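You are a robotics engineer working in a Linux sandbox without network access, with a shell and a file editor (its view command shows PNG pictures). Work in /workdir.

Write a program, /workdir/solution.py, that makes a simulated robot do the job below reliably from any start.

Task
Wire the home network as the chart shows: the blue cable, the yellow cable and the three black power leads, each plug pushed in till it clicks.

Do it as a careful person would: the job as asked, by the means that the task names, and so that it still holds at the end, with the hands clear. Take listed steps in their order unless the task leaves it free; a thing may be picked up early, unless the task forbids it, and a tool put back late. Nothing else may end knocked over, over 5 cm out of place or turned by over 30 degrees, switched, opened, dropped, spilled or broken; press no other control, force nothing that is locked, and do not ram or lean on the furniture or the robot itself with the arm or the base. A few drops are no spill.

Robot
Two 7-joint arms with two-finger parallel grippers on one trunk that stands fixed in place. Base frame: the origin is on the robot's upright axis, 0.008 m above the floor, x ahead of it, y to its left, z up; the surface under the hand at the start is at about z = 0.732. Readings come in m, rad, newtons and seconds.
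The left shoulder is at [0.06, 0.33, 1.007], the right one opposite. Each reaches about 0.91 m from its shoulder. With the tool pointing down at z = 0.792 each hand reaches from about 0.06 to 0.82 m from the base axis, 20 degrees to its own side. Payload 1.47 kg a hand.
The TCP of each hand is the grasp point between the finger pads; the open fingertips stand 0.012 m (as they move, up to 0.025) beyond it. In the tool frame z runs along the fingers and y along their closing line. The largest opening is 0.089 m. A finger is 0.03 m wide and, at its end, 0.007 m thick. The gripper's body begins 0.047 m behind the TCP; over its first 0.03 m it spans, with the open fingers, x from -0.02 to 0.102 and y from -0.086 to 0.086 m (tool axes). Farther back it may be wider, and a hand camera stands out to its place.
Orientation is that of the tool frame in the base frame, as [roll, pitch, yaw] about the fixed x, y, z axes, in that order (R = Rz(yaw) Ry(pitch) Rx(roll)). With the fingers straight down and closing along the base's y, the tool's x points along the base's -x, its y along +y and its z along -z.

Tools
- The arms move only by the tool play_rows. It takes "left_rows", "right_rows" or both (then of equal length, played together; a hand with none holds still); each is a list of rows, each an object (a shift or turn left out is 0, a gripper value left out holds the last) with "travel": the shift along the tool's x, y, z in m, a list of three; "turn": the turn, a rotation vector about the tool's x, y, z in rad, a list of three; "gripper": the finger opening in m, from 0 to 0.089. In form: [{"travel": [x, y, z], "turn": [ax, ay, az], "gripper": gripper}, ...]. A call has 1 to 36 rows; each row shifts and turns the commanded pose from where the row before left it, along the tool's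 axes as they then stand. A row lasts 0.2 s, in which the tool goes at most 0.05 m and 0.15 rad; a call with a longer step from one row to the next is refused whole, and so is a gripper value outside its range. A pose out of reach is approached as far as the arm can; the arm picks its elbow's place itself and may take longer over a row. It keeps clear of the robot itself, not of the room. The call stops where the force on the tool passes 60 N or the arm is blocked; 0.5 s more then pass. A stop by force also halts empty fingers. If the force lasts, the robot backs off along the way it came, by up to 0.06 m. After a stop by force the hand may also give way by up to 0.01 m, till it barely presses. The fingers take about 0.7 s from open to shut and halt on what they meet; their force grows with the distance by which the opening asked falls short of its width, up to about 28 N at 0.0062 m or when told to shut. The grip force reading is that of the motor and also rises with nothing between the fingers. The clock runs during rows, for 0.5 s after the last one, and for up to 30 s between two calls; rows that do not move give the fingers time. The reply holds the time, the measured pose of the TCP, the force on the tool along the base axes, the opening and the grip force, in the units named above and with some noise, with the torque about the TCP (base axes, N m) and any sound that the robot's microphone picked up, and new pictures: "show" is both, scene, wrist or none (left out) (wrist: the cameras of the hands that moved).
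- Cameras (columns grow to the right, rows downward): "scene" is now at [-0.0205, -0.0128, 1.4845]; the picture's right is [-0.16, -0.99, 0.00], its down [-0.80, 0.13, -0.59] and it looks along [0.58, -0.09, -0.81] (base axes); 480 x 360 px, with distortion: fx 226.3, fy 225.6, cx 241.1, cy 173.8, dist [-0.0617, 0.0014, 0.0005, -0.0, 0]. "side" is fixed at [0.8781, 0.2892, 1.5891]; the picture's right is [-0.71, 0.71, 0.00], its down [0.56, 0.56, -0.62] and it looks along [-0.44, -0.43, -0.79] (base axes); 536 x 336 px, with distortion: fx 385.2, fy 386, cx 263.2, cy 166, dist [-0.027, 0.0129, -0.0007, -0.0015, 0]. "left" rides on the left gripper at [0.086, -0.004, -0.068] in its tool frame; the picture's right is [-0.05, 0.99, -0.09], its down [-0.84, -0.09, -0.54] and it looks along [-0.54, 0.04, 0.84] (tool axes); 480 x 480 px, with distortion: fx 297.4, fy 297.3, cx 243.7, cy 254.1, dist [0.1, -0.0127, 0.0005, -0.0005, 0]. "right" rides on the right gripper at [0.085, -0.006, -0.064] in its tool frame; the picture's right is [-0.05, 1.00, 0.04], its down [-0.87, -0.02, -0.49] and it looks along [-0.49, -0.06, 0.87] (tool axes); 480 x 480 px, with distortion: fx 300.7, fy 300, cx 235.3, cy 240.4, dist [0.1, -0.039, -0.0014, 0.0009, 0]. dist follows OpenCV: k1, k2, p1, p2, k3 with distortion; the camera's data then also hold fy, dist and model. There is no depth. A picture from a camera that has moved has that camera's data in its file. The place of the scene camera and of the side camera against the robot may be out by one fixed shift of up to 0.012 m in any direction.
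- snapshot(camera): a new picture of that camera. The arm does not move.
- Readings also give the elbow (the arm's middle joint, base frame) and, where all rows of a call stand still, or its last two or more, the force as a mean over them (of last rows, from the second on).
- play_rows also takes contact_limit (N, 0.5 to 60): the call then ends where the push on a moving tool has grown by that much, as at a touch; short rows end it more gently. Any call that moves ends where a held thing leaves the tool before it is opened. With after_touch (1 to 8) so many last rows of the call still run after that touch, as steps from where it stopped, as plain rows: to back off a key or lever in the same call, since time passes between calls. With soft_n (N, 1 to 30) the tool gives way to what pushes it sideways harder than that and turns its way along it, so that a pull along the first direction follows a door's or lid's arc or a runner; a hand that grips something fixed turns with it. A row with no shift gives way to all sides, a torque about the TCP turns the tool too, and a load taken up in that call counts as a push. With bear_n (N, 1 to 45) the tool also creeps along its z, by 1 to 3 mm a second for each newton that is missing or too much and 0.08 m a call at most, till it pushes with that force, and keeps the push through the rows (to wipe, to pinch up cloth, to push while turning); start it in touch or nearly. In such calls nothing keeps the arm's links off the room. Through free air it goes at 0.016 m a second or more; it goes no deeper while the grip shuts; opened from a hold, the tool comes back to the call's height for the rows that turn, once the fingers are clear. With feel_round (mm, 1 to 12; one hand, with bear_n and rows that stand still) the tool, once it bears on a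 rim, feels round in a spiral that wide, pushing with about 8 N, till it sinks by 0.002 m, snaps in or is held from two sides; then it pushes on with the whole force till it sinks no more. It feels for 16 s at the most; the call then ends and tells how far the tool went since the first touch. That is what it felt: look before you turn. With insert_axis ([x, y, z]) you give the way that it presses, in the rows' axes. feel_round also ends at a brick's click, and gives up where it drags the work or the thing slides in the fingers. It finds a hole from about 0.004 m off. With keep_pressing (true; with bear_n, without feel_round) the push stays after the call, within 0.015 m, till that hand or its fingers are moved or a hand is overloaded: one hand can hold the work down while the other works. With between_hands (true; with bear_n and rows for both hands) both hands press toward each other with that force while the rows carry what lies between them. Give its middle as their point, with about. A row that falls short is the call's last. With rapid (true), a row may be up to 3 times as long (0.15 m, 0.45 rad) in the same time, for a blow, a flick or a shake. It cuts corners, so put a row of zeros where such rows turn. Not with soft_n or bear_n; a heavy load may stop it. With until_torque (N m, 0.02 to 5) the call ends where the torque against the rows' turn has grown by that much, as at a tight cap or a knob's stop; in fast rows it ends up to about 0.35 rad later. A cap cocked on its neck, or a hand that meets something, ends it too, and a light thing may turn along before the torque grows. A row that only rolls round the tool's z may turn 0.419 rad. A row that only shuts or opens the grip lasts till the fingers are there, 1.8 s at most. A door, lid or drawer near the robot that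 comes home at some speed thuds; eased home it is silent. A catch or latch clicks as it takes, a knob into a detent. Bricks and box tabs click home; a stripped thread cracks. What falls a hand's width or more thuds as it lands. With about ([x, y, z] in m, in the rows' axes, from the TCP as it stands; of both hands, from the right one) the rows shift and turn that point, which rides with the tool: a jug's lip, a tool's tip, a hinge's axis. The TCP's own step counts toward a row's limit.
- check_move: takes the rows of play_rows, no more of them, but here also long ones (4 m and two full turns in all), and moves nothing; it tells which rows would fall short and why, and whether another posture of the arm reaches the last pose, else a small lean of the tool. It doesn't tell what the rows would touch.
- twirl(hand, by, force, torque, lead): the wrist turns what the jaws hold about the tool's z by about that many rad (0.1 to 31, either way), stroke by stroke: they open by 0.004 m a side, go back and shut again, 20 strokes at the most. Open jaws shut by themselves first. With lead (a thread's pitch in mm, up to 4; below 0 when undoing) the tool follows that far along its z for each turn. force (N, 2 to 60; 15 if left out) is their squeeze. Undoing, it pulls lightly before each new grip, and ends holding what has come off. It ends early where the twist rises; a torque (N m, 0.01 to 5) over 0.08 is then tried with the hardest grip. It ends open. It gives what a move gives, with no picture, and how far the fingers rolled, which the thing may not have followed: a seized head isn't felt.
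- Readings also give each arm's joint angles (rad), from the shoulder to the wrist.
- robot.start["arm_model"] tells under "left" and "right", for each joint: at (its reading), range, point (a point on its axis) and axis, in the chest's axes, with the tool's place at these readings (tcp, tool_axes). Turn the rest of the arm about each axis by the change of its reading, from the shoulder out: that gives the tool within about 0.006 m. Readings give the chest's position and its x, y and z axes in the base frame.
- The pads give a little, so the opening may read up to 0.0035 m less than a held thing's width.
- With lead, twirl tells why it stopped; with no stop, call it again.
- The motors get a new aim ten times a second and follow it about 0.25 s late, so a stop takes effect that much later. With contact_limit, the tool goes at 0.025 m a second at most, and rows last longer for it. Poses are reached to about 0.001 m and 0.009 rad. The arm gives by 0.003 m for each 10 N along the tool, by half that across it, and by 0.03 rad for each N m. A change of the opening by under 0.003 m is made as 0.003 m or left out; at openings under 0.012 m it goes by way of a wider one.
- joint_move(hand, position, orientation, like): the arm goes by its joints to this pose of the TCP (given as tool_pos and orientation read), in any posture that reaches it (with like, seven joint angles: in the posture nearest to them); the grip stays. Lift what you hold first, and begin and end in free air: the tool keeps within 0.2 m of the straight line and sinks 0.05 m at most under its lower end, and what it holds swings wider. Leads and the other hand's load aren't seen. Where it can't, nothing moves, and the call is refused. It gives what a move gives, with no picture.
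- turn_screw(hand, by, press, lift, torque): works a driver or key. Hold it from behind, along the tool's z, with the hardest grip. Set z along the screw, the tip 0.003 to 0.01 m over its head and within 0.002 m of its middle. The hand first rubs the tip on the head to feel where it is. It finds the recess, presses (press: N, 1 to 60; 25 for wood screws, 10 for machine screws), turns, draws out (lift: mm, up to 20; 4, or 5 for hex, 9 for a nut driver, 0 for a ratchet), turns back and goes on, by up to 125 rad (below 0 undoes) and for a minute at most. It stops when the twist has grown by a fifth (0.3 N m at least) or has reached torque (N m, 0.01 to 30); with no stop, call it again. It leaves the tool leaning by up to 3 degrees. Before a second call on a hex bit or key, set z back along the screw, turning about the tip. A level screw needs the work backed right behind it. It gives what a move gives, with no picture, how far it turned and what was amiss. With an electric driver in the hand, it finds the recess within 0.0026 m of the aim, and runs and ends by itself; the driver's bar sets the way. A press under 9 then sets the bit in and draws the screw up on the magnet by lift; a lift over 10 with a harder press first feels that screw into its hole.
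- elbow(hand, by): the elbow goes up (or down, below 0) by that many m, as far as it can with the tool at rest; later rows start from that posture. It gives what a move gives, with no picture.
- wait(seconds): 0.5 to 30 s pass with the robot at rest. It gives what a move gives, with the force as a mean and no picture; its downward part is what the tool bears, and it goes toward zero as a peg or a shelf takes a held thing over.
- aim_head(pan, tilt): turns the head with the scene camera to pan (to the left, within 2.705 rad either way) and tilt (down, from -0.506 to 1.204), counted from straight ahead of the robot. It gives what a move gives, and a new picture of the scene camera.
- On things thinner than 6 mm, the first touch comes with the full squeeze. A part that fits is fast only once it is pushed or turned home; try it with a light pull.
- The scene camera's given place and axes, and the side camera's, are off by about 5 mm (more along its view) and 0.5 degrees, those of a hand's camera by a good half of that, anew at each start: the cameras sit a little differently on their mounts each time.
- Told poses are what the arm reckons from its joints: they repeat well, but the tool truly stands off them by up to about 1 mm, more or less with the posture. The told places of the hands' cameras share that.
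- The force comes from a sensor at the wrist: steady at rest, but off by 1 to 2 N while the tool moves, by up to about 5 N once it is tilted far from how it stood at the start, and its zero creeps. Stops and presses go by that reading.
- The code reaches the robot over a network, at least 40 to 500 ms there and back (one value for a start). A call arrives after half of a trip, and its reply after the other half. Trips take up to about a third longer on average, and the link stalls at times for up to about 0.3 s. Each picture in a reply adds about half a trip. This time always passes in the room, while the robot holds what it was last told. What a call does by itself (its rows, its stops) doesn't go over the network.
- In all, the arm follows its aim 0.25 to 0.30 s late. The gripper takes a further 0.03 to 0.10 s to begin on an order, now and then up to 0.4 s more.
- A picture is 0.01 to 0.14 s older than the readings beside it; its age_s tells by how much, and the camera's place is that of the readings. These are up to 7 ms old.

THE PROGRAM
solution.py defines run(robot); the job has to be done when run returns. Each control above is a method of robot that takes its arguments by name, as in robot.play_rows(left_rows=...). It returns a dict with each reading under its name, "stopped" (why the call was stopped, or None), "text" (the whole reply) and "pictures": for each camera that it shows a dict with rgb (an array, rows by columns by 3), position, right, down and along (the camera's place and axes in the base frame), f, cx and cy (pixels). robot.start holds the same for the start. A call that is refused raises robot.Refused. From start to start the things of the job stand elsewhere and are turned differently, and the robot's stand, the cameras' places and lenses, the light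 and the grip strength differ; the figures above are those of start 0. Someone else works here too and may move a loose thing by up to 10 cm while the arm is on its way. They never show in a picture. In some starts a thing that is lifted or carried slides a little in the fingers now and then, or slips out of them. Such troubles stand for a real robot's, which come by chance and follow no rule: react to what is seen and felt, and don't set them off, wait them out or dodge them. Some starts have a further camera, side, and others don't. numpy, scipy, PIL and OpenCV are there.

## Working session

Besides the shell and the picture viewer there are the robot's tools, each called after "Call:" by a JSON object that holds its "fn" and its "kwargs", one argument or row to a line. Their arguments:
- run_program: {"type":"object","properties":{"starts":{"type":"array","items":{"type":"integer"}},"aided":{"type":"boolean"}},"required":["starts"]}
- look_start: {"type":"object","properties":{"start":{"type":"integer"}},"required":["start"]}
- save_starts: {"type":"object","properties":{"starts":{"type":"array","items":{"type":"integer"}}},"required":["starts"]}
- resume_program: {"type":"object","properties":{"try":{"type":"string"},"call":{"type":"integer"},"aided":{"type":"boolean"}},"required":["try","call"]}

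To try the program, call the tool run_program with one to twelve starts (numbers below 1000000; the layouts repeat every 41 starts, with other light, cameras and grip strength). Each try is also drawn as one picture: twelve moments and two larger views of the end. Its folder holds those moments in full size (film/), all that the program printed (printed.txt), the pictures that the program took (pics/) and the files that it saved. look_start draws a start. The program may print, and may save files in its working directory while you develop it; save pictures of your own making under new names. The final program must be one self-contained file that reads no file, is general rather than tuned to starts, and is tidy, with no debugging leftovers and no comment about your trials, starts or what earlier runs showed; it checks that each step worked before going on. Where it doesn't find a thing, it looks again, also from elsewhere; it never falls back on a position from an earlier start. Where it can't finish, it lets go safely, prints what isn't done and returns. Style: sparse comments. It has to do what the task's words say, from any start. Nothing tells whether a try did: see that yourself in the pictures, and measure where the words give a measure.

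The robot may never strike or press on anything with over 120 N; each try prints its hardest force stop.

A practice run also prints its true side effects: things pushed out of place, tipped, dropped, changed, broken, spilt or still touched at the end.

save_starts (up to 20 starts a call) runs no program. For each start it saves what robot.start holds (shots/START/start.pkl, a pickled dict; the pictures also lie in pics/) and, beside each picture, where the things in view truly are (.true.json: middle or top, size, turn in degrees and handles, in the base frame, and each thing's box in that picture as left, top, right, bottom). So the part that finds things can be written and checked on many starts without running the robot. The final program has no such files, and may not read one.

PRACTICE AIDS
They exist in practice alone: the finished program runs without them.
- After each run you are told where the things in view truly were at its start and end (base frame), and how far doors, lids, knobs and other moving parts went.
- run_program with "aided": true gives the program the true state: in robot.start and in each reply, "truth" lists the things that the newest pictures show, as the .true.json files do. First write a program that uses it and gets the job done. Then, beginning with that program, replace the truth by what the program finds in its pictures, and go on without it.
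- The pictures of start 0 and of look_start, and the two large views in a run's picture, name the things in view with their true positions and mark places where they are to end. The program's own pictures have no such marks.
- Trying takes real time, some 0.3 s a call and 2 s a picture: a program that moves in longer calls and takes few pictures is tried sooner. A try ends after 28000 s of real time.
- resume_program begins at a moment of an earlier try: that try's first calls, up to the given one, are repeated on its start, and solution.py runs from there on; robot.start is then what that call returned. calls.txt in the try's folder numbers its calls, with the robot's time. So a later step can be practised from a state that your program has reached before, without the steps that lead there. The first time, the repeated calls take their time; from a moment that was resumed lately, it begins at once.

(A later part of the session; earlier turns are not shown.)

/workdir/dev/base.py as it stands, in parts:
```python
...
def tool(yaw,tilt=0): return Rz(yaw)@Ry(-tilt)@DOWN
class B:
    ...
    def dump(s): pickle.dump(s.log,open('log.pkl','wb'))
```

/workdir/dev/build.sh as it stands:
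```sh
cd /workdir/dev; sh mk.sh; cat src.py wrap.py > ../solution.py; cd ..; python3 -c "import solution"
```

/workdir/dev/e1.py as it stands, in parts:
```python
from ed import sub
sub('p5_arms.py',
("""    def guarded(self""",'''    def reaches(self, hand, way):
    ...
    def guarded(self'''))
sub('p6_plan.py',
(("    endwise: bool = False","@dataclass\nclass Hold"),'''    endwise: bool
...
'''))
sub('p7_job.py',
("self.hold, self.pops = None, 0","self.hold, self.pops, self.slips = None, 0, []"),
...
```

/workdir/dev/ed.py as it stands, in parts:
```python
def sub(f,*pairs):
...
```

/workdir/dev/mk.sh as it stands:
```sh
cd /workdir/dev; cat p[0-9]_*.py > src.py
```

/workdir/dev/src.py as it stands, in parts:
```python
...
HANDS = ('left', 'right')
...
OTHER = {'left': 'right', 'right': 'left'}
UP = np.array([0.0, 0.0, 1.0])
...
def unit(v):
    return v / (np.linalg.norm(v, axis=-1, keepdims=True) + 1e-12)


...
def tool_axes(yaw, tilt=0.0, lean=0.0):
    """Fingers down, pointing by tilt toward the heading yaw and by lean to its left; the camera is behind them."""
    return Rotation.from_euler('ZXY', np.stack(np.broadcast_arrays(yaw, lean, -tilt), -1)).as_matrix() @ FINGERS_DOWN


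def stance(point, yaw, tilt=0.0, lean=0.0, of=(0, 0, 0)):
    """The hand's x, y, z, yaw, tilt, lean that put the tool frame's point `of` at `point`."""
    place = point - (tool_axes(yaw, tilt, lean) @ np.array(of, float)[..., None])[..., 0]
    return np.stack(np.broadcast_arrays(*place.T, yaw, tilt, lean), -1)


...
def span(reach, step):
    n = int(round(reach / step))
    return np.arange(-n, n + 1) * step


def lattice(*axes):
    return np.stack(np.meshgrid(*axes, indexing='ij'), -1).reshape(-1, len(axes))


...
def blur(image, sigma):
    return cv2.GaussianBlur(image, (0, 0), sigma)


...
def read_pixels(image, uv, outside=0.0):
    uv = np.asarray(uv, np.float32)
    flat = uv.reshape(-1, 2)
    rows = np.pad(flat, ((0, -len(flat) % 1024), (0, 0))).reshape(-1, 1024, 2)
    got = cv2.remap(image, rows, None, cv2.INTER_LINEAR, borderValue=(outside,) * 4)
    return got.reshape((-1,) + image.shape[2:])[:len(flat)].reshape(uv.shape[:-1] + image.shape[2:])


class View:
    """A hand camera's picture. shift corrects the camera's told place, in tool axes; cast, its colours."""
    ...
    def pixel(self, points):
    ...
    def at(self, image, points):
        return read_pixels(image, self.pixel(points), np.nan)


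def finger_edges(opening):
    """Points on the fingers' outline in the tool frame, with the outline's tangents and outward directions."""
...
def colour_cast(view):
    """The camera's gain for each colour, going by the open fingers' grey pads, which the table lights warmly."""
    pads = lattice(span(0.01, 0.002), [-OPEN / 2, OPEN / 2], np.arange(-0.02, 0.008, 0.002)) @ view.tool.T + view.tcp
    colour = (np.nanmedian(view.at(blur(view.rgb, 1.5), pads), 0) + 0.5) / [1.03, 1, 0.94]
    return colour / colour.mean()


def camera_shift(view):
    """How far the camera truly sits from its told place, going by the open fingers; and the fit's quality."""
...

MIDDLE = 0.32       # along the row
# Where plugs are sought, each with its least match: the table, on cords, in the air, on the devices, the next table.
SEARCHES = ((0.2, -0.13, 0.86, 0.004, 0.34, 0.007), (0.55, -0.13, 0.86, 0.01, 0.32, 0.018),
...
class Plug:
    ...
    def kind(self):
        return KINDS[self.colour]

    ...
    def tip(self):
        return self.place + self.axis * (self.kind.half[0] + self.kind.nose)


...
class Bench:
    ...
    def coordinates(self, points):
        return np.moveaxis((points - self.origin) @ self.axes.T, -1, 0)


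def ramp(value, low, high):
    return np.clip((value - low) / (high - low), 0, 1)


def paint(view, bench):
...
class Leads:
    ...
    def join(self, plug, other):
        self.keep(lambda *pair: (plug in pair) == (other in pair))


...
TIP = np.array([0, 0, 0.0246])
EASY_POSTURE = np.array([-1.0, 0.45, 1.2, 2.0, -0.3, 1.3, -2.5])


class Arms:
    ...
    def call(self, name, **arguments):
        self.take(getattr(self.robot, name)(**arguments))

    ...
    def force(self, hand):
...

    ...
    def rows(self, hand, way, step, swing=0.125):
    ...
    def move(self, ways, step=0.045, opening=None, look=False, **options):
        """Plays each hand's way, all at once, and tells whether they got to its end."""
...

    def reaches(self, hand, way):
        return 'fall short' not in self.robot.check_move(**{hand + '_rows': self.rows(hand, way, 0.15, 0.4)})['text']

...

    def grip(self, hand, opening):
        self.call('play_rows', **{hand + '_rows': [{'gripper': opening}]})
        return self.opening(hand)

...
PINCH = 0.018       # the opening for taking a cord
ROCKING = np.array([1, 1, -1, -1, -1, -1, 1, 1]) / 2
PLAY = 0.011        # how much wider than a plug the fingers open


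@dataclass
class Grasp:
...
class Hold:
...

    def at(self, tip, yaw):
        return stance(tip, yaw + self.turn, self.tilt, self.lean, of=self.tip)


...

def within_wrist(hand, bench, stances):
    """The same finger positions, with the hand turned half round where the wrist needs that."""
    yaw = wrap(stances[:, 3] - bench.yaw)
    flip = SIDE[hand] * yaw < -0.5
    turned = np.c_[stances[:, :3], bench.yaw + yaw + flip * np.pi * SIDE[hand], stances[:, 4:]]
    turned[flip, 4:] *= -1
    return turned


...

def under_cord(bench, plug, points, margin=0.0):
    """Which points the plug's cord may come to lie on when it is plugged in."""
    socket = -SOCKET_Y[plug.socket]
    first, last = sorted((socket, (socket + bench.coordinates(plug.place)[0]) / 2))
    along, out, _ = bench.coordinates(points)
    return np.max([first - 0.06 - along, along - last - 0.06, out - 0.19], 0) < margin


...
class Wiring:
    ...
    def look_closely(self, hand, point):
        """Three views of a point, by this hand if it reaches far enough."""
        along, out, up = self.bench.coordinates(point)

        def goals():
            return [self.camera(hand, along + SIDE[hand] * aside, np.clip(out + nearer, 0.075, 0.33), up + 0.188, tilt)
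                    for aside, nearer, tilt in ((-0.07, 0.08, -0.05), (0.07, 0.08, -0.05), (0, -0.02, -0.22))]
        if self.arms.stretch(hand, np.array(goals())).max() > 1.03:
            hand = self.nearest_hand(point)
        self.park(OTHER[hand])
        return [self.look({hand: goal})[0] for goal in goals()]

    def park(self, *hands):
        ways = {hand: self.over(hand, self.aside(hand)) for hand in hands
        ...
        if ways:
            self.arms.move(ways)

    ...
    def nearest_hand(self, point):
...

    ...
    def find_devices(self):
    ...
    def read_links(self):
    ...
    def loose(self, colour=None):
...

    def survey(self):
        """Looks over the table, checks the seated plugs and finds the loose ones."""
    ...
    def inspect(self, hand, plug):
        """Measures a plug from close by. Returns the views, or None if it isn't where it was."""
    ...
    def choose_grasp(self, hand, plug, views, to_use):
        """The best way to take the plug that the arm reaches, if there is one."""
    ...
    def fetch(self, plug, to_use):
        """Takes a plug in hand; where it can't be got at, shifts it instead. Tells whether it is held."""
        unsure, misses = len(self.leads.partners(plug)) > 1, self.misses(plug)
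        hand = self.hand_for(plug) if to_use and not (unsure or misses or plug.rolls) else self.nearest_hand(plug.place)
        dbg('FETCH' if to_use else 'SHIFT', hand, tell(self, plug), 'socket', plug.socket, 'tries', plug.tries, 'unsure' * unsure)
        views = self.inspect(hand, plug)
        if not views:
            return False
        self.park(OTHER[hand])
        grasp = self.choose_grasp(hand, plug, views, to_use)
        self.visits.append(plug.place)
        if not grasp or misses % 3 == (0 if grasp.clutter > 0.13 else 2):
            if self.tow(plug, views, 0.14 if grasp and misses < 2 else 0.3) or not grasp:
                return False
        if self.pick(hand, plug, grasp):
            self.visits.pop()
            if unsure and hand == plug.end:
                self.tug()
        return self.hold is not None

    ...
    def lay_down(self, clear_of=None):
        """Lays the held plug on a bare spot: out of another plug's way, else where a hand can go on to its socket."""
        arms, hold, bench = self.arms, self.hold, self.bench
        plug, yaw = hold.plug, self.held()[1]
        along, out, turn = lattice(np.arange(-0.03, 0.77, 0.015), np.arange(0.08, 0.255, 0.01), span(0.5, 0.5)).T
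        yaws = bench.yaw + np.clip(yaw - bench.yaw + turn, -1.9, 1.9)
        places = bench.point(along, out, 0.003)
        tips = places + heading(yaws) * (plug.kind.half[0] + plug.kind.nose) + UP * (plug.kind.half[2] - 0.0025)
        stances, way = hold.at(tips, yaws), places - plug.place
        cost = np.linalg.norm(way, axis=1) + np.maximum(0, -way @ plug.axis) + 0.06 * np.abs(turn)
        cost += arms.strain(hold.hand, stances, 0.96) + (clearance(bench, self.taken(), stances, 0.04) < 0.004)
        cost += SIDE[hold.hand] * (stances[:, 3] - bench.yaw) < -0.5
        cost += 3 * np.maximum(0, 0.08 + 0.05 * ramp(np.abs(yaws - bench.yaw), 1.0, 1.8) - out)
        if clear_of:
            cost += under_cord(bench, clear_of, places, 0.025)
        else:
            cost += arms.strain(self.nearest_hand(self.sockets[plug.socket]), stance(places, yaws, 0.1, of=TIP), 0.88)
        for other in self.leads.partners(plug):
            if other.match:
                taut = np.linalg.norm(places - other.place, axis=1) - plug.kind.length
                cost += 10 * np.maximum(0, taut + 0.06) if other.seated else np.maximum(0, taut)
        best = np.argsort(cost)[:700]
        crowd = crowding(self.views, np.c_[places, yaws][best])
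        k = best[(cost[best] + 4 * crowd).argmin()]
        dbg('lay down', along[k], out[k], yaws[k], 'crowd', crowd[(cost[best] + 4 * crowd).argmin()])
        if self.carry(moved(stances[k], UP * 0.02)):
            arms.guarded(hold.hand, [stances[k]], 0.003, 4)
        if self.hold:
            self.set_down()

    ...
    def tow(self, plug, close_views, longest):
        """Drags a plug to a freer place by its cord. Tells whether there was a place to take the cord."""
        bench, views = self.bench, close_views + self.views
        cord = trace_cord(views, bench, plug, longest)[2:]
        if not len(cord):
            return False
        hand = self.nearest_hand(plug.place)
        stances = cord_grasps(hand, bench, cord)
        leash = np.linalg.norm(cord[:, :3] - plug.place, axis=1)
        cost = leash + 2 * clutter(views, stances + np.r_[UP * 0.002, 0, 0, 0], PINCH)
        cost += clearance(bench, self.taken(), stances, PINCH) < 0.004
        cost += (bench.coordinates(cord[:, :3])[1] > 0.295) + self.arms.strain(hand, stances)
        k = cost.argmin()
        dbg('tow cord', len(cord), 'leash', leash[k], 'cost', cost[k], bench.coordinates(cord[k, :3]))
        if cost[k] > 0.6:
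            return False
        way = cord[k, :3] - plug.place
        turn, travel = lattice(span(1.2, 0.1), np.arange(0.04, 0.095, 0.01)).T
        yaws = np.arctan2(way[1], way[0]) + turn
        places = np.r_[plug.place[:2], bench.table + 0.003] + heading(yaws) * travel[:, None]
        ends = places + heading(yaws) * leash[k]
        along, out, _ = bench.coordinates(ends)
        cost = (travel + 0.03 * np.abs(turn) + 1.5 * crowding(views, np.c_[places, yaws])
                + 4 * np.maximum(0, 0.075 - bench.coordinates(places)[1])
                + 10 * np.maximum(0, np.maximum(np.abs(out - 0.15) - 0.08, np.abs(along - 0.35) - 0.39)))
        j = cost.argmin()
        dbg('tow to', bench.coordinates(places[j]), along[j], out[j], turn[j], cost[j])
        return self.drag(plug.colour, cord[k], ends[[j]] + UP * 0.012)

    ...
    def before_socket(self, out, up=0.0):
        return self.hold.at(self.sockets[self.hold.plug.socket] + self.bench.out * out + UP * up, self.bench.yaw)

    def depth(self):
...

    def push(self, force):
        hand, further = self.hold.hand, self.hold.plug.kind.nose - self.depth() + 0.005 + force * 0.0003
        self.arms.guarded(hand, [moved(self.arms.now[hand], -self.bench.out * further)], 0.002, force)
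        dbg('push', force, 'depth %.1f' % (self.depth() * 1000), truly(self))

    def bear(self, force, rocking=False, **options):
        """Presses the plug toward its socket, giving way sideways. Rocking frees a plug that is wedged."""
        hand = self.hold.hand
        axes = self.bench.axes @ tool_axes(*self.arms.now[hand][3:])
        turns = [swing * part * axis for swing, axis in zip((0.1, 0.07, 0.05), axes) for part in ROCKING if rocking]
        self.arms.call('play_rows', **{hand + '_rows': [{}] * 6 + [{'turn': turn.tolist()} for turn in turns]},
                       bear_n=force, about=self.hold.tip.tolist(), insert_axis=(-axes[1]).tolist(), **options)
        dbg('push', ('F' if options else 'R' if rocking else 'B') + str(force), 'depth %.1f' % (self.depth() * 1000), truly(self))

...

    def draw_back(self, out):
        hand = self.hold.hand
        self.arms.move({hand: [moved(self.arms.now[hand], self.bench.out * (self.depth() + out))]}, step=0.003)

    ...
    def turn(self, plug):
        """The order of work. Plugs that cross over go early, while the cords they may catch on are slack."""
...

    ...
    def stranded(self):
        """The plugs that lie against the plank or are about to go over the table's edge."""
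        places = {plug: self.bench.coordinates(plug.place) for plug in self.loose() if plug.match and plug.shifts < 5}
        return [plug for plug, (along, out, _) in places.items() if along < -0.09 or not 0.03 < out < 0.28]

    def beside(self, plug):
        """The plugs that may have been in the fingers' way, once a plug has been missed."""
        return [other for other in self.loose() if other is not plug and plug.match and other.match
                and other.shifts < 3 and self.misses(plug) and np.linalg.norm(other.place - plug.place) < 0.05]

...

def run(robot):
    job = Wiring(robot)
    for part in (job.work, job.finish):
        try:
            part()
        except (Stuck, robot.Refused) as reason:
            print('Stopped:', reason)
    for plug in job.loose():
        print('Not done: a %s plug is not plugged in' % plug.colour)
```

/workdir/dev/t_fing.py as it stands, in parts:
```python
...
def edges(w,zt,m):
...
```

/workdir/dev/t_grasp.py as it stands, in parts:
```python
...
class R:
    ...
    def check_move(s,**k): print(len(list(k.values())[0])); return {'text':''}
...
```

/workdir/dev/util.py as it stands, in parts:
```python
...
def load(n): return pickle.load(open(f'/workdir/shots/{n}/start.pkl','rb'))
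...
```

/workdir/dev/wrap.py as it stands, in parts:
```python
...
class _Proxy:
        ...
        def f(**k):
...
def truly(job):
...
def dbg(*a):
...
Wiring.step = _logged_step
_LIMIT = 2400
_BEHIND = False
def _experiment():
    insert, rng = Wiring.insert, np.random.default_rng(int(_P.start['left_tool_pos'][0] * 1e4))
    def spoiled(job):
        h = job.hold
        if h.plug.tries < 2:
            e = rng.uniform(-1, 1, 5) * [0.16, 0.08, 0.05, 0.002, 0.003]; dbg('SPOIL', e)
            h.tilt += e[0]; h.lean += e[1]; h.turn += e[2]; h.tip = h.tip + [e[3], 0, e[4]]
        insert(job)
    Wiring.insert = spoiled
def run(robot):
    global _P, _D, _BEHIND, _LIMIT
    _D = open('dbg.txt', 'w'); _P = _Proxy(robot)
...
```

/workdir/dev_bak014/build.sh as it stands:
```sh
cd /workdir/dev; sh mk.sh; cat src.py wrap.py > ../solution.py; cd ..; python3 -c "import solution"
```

View /workdir/v/a.png

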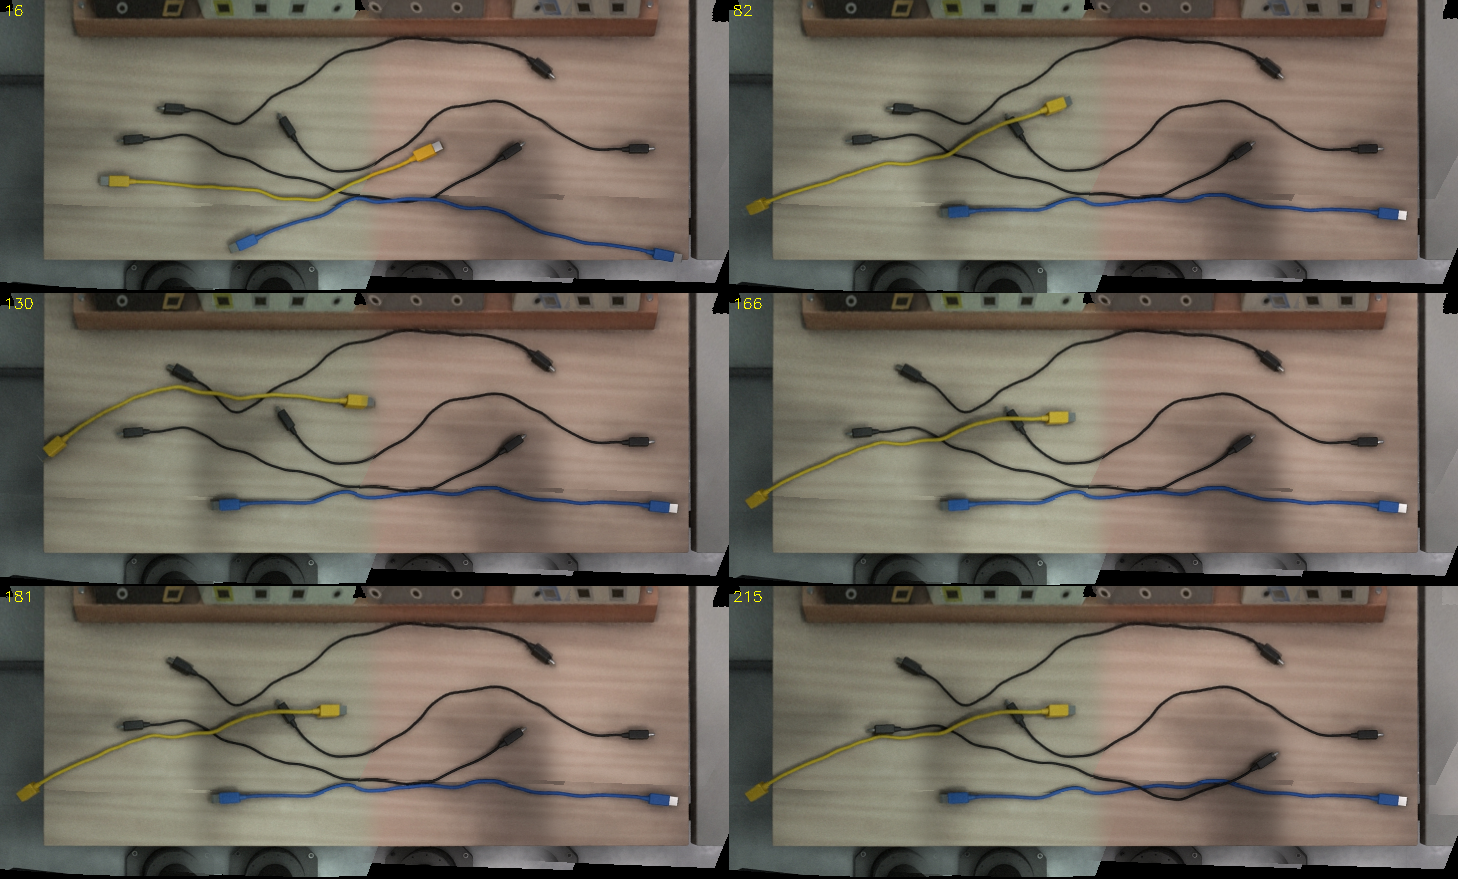

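```bash
cd /workdir/dev; cat > /tmp/e.py <<'E'
from ed import sub
sub('p5_arms.py',
 ("-0.3, 1.3, -2.5])\n","-0.3, 1.3, -2.5])\nELBOW_LOW, ELBOW_HIGH = 0.19, 0.25      # above the shoulder\n"),
 (("    def reaches(self","    def grip(self"),'''    def set_elbow(self, hand, height):
        """Tells whether the elbow had to be moved to get to that height."""
        by = self.shoulder[hand][2] + height - self.reading[hand + '_elbow'][2]
        if abs(by) < 0.03:
            return False
        try:
            self.call('elbow', hand=hand, by=float(by))
        except self.robot.Refused:
            dbg('ELBOW refused')
            return False
        dbg('elbow', hand, by, self.shoulder[hand][2] + height - self.reading[hand + '_elbow'][2], np.array(self.reading[hand + '_joint angles']))
        return True

    def made_room(self, hand, report):
        """Raises the elbow if a report says that the arm would meet the body."""
        return "robot's body" in report['text'] and self.set_elbow(hand, ELBOW_HIGH)

    def reaches(self, hand, way):
        for _ in range(2):
            report = self.robot.check_move(**{hand + '_rows': self.rows(hand, way, 0.15, 0.4)[:36]})
            if not self.made_room(hand, report):
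                break
        return 'fall short' not in report['text']

    def guarded(self, hand, way, step, force):
        """Moves one hand till the push on it has grown by the force. Tells whether it got to the way's end."""
        corners = np.array([self.now[hand], *way])
        arrived = self.move({hand: way}, step, contact_limit=force)
        if arrived or not self.made_room(hand, self.reading):
            return arrived
        away = np.linalg.norm(corners - self.now[hand], axis=1)
        leg = (away[:-1] + away[1:] - np.linalg.norm(np.diff(corners, axis=0), axis=1)).argmin()
        return self.move({hand: way[leg:]}, step, contact_limit=force)

'''))
sub('p4_plugs.py',
 ('''        return np.moveaxis((points - self.origin) @ self.axes.T, -1, 0)
''','''        return np.moveaxis((points - self.origin) @ self.axes.T, -1, 0)

    def margin(self, points):
        """How far points are inside the table's free edges."""
        along, out, _ = self.coordinates(points)
        return np.minimum(along - LEFT_EDGE, FRONT_EDGE - out)
'''),
 ("MIDDLE = 0.32       # along the row\n","MIDDLE, LEFT_EDGE, FRONT_EDGE = 0.32, -0.11, 0.313      # in table coordinates\n"))
sub('p6_plan.py',
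 ("ROCKING = np.array([1, 1, -1, -1, -1, -1, 1, 1]) / 2\n",""),
 ('''def within_wrist(''','''def rocking(axes, pitches):
    """Turns that swing a plug through these pitches, then a little in roll and in yaw."""
    return [change / 3 * axis for axis, angles in zip(axes, (pitches, (0.07, -0.06), (0.05, -0.04)))
            for change in np.diff([0, *angles, 0]) for _ in range(3)]


def within_wrist('''))
sub('p7_job.py',
 (("    def bear(self","    def draw_back("),'''    def bear(self, force, pitches=(), **options):
        """Presses the plug toward its socket, giving way sideways. Rocking it through pitches frees it if it wedges."""
        hand = self.hold.hand
        axes = self.bench.axes @ tool_axes(*self.arms.now[hand][3:])
        turns = rocking(axes, np.maximum(pitches, -0.1 - self.arms.now[hand][4])) if pitches else []
        self.arms.call('play_rows', **{hand + '_rows': [{}] * 6 + [{'turn': turn.tolist()} for turn in turns]},
                       bear_n=force, about=self.hold.tip.tolist(), insert_axis=(-axes[1]).tolist(), **options)
        dbg('push', ('F' if options else 'R' if pitches else 'B') + str(force), 'depth %.1f' % (self.depth() * 1000), truly(self))

    def press_home(self):
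        """Presses ever harder, feeling for the hole where the plug stands on its rim. Tells whether it clicked."""
        arms, nose, clicks = self.arms, self.hold.plug.kind.nose, self.arms.sounds.count('snap')

        def clicked():
            return arms.sounds.count('snap') > clicks
        arms.guarded(self.hold.hand, [self.before_socket(-nose - 0.006)], 0.002, 12)
        dbg('push', 14, 'depth %.1f' % (self.depth() * 1000), truly(self))
        entered, jams = 0.3 * nose, 0
        for rise in (0.0, 0.003, -0.003, None):
            for press in PRESSES:
                if not clicked() and entered < self.depth() < nose + 0.004:
                    self.bear(*press)
            jams += self.depth() > entered
            if clicked() or rise is None or jams > 1 or self.depth() > nose + 0.002:
                return clicked()
            self.draw_back(0.004)
            arms.guarded(self.hold.hand, [self.before_socket(0.004, rise)], 0.003, 25)
            self.bear(12, feel_round=6)
            entered = 0.0 if 'sank' in str(arms.reading['stopped']) else 0.0018

'''),
 (("    def push(self, force):","    def bear("),""),
 ("""        return self.hold.at(self.sockets[self.hold.plug.socket] + self.bench.out * out + UP * up, self.bench.yaw)
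""","""        \"\"\"The stance for the held plug's tip, nose up by as much as the arm will give under the push.\"\"\"
        return self.hold.at(self.sockets[self.hold.plug.socket] + self.bench.out * out + UP * up, self.bench.yaw, 0.02)
"""),
 ("""        self.park(OTHER[hand])
        grasp = self.choose_grasp(hand, plug, views, to_use)
""","""        self.park(OTHER[hand])
        self.arms.set_elbow(hand, ELBOW_LOW)
        grasp = self.choose_grasp(hand, plug, views, to_use)
"""),
 ("(0 if grasp.clutter > 0.13 else 2)","(0 if grasp.clutter > 0.13 or self.bench.margin(plug.place) < 0 else 2)"),
 ("""                taut = np.linalg.norm(places - other.place, axis=1) - plug.kind.length
                cost += 10 * np.maximum(0, taut + 0.06) if other.seated else np.maximum(0, taut)
""","""                cost += far_end_cost(bench, plug, other, places)
"""),
 ("(bench.coordinates(cord[:, :3])[1] > 0.295)","(bench.margin(cord[:, :3]) < 0.018)"),
 (("        places = {plug: self.bench.coordinates(plug.place) for plug in self.loose() if plug.match and plug.shifts < 5}","    def beside("),
  """        return [plug for plug in self.loose() if plug.match and plug.shifts < 6
                and min(self.bench.coordinates(plug.place)[1], self.bench.margin(plug.place)) < 0.03]

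"""))
sub('p6_plan.py',
 ("""    def at(self, tip, yaw):
        return stance(tip, yaw + self.turn, self.tilt, self.lean, of=self.tip)""","""    def at(self, tip, yaw, pitch=0.0):
        return stance(tip, yaw + self.turn, self.tilt + pitch, self.lean, of=self.tip)"""),
 ("the fingers open\n","""the fingers open
# Ever harder ways to press a plug home: the force, and the pitches that it is rocked through.
PRESSES = ((9, (0.1, -0.08)), (17,), (22,), (12, (0.2, -0.17, 0.13, -0.09)), (28,), (19, (0.1, -0.08)), (36,), (44,))
"""),
 ("def under_cord(",'''def far_end_cost(bench, plug, other, places):
    """The harm in moving a plug to these places: its cord pulls or shoves the plug at its other end."""
    apart = np.linalg.norm(other.place - places, axis=1)
    taut = apart - plug.kind.length
    if other.seated:
        return 10 * np.maximum(0, taut + 0.06)
    shove = np.maximum(0, np.linalg.norm(other.place - plug.place) - apart)
    shoved = other.place + unit(other.place - places) * shove[:, None]
    return np.maximum(0, taut) + 10 * np.maximum(0, 0.04 - bench.margin(shoved))


def under_cord('''))
sub('wrap.py',(("def _experiment(","def run(robot):"),'''def _experiment():
    def work(job):
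        job.find_devices(); job.read_links(); job.survey()
        with open('state.pks', 'ab') as f:
            _pk.dump((_P.n, job.bench.row, job.bench.table, job.sockets, job.links, job.arms.shift, job.arms.cast, dict(job.arms.now), [dict(vars(p)) for p in job.plugs]), f)
        dbg('CAST', job.arms.cast, [np.round([f[0] for f in job.arms.fits[h]], 2) for h in HANDS])
        for p in job.plugs[:2] + job.plugs[6:9:2] + job.plugs[7:8]:
            if p.match: job.inspect(job.nearest_hand(p.place), p)
        job.plugs = []
    Wiring.work = work; Wiring.finish = lambda job: None
'''))
E
cp wrap.py wrap_exp18.py; PYTHONPATH=. python3 /tmp/e.py; sh build.sh; python3 lint.py src.py | grep -v -E 'unused|dbg|tell|truly'; ls ../shots | tr '\n' ' '
```

```text
long [549, 607, 1102]
0 1 10 11 12 13 14 15 16 17 18 19 2 20 21 22 23 24 25 26 27 28 29 3 30 31 32 33 34 35 36 37 38 39 4 40 41 42 43 5 6 7 82 83 9 
```

Call:
{"fn": "save_starts", "kwargs": {
  "starts": [100,101,102,103,104,105,106,107,108,109,110,111,112,113,114,115,116,117,118,119]
}}

```text
shots/100: start.pkl, pics/000_scene.true.json, pics/000_right.true.json, pics/000_left.true.json, pics/000_side.true.json
shots/101: start.pkl, pics/000_scene.true.json, pics/000_right.true.json, pics/000_left.true.json, pics/000_side.true.json
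shots/102: start.pkl, pics/000_scene.true.json, pics/000_right.true.json, pics/000_left.true.json, pics/000_side.true.json
shots/103: start.pkl, pics/000_scene.true.json, pics/000_right.true.json, pics/000_left.true.json, pics/000_side.true.json
shots/104: start.pkl, pics/000_scene.true.json, pics/000_right.true.json, pics/000_left.true.json, pics/000_side.true.json
shots/105: start.pkl, pics/000_scene.true.json, pics/000_right.true.json, pics/000_left.true.json, pics/000_side.true.json
shots/106: start.pkl, pics/000_scene.true.json, pics/000_right.true.json, pics/000_left.true.json, pics/000_side.true.json
shots/107: start.pkl, pics/000_scene.true.json, pics/000_right.true.json, pics/000_left.true.json, pics/000_side.true.json
shots/108: start.pkl, pics/000_scene.true.json, pics/000_right.true.json, pics/000_left.true.json, pics/000_side.true.json
shots/109: start.pkl, pics/000_scene.true.json, pics/000_right.true.json, pics/000_left.true.json, pics/000_side.true.json
shots/110: start.pkl, pics/000_scene.true.json, pics/000_right.true.json, pics/000_left.true.json, pics/000_side.true.json
shots/111: start.pkl, pics/000_scene.true.json, pics/000_right.true.json, pics/000_left.true.json, pics/000_side.true.json
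shots/112: start.pkl, pics/000_scene.true.json, pics/000_right.true.json, pics/000_left.true.json, pics/000_side.true.json
shots/113: start.pkl, pics/000_scene.true.json, pics/000_right.true.json, pics/000_left.true.json, pics/000_side.true.json
shots/114: start.pkl, pics/000_scene.true.json, pics/000_right.true.json, pics/000_left.true.json, pics/000_side.true.json
shots/115: start.pkl, pics/000_scene.true.json, pics/000_right.true.json, pics/000_left.true.json, pics/000_side.true.json
shots/116: start.pkl, pics/000_scene.true.json, pics/000_right.true.json, pics/000_left.true.json, pics/000_side.true.json
shots/117: start.pkl, pics/000_scene.true.json, pics/000_right.true.json, pics/000_left.true.json, pics/000_side.true.json
shots/118: start.pkl, pics/000_scene.true.json, pics/000_right.true.json, pics/000_left.true.json, pics/000_side.true.json
shots/119: start.pkl, pics/000_scene.true.json, pics/000_right.true.json, pics/000_left.true.json, pics/000_side.true.json
```

Call:
{"fn": "save_starts", "kwargs": {
  "starts": [120,121,122,123,124,125,126,127,128,129,130,132,133,134,135,136,137,138,139,140]
}}

```text
shots/120: start.pkl, pics/000_scene.true.json, pics/000_right.true.json, pics/000_left.true.json, pics/000_side.true.json
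shots/121: start.pkl, pics/000_scene.true.json, pics/000_right.true.json, pics/000_left.true.json, pics/000_side.true.json
shots/122: start.pkl, pics/000_scene.true.json, pics/000_right.true.json, pics/000_left.true.json, pics/000_side.true.json
shots/123: start.pkl, pics/000_scene.true.json, pics/000_right.true.json, pics/000_left.true.json, pics/000_side.true.json
shots/124: start.pkl, pics/000_scene.true.json, pics/000_right.true.json, pics/000_left.true.json, pics/000_side.true.json
shots/125: start.pkl, pics/000_scene.true.json, pics/000_right.true.json, pics/000_left.true.json, pics/000_side.true.json
shots/126: start.pkl, pics/000_scene.true.json, pics/000_right.true.json, pics/000_left.true.json, pics/000_side.true.json
shots/127: start.pkl, pics/000_scene.true.json, pics/000_right.true.json, pics/000_left.true.json, pics/000_side.true.json
shots/128: start.pkl, pics/000_scene.true.json, pics/000_right.true.json, pics/000_left.true.json, pics/000_side.true.json
shots/129: start.pkl, pics/000_scene.true.json, pics/000_right.true.json, pics/000_left.true.json, pics/000_side.true.json
shots/130: start.pkl, pics/000_scene.true.json, pics/000_right.true.json, pics/000_left.true.json, pics/000_side.true.json
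shots/132: start.pkl, pics/000_scene.true.json, pics/000_right.true.json, pics/000_left.true.json, pics/000_side.true.json
shots/133: start.pkl, pics/000_scene.true.json, pics/000_right.true.json, pics/000_left.true.json, pics/000_side.true.json
shots/134: start.pkl, pics/000_scene.true.json, pics/000_right.true.json, pics/000_left.true.json, pics/000_side.true.json
shots/135: start.pkl, pics/000_scene.true.json, pics/000_right.true.json, pics/000_left.true.json, pics/000_side.true.json
shots/136: start.pkl, pics/000_scene.true.json, pics/000_right.true.json, pics/000_left.true.json, pics/000_side.true.json
shots/137: start.pkl, pics/000_scene.true.json, pics/000_right.true.json, pics/000_left.true.json, pics/000_side.true.json
shots/138: start.pkl, pics/000_scene.true.json, pics/000_right.true.json, pics/000_left.true.json, pics/000_side.true.json
shots/139: start.pkl, pics/000_scene.true.json, pics/000_right.true.json, pics/000_left.true.json, pics/000_side.true.json
shots/140: start.pkl, pics/000_scene.true.json, pics/000_right.true.json, pics/000_left.true.json, pics/000_side.true.json
```

```bash
cd /workdir/dev; cat > x25.py <<'E'
from util import *; from src import *
R=[]
for d in glob.glob('/workdir/shots/*'):
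    n=int(d.split('/')[-1]); s=load(n)
    for h in HANDS:
        v=View(s,h); sh,q=camera_shift(v); c=colour_cast(v); g=v.grey
        noise=np.median(np.abs(g-cv2.medianBlur(g,5)))*1.48+np.mean(np.minimum(np.abs(g-blur(g,1.5)),4))*0
        pts,tan,out=finger_edges(v.opening)@v.tool.T; pts=pts+v.tcp-sh; uv=v.pixel(pts); nr=unit((v.pixel(pts+.01*tan)-uv)[:,::-1]*[1,-1])
        pr=read_pixels(g,uv[:,None]+span(6,.5)[:,None]*nr[:,None]); w=np.median(np.abs(pr[:,-1]-pr[:,0])/(np.abs(np.diff(pr,axis=1)).max(1)*2+1e-6))
        pad=np.nanmedian(v.at(g,lattice(span(.01,.002),[-.0445,.0445],np.arange(-.02,.008,.002))@v.tool.T+v.tcp))
        R.append((n,h[0],(c[0]-c[2])/2,c[1]-1,np.median(g),np.mean(g>250),noise,w,q,pad,np.linalg.norm(sh)*1000))
for k,name in enumerate('warm green median sat noise blur quality pad shift'.split()):
    S=sorted(R,key=lambda r:r[k+2]); f=lambda r:'%d%s:%.2f'%(r[0],r[1],r[k+2])
    print(name,' '.join(map(f,S[:5])),'| %.2f |'%S[len(S)//2][k+2],' '.join(map(f,S[-5:])))
E
python3 x25.py
```

```text
warm 16r:-0.22 108r:-0.14 130l:-0.13 120l:-0.12 138r:-0.10 | 0.00 | 41r:0.09 123r:0.10 19r:0.11 134r:0.12 83l:0.13
green 16l:-0.08 119r:-0.06 125r:-0.05 140l:-0.05 120r:-0.05 | -0.00 | 35l:0.06 137l:0.06 15r:0.06 35r:0.06 29r:0.07
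median 133l:70.67 26l:73.00 101l:74.00 113l:75.00 11l:77.33 | 112.33 | 103r:166.33 7r:168.00 28r:169.33 100r:171.33 10r:174.00
sat 3l:0.00 3r:0.00 83l:0.00 83r:0.00 138l:0.00 | 0.00 | 21r:0.00 28r:0.00 103r:0.00 106r:0.01 14l:0.02
noise 102l:0.49 17r:0.49 128l:0.49 118r:0.49 139l:0.49 | 0.99 | 34l:2.47 102r:2.47 7r:2.47 20r:2.47 103r:2.47
blur 33l:1.13 25r:1.17 20r:1.22 126l:1.23 11r:1.24 | 1.75 | 104r:2.80 9r:2.90 118r:2.93 101l:2.95 127r:2.98
quality 82l:0.61 112l:0.68 20l:0.71 6l:0.72 24l:0.72 | 0.91 | 29r:1.00 30l:1.00 104l:1.00 139r:1.00 107l:1.00
pad 26l:16.77 82r:16.79 113l:17.85 20l:18.07 17r:19.69 | 29.30 | 103r:41.89 100r:42.35 119r:42.76 106r:43.17 28r:48.89
shift 43l:0.54 139r:0.93 128l:1.06 127r:1.10 9l:1.19 | 3.80 | 0l:8.46 108r:8.79 40r:9.07 121r:9.89 119r:10.83
```

```bash
cd /workdir/dev; sed -i 's/^    _experiment()$/    # _experiment()/; s/^_LIMIT = 2400/_LIMIT = 3200/' wrap.py; sh build.sh; tail -8 ../solution.py
```

```text
        job.plugs = []
    Wiring.work = work; Wiring.finish = lambda job: None
def run(robot):
    global _P, _D, _BEHIND, _LIMIT
    _D = open('dbg.txt', 'w'); _P = _Proxy(robot)
    # _experiment()
    _run(_P)
    print('real time %.0f' % (_tm.time() - _P.t0))
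```

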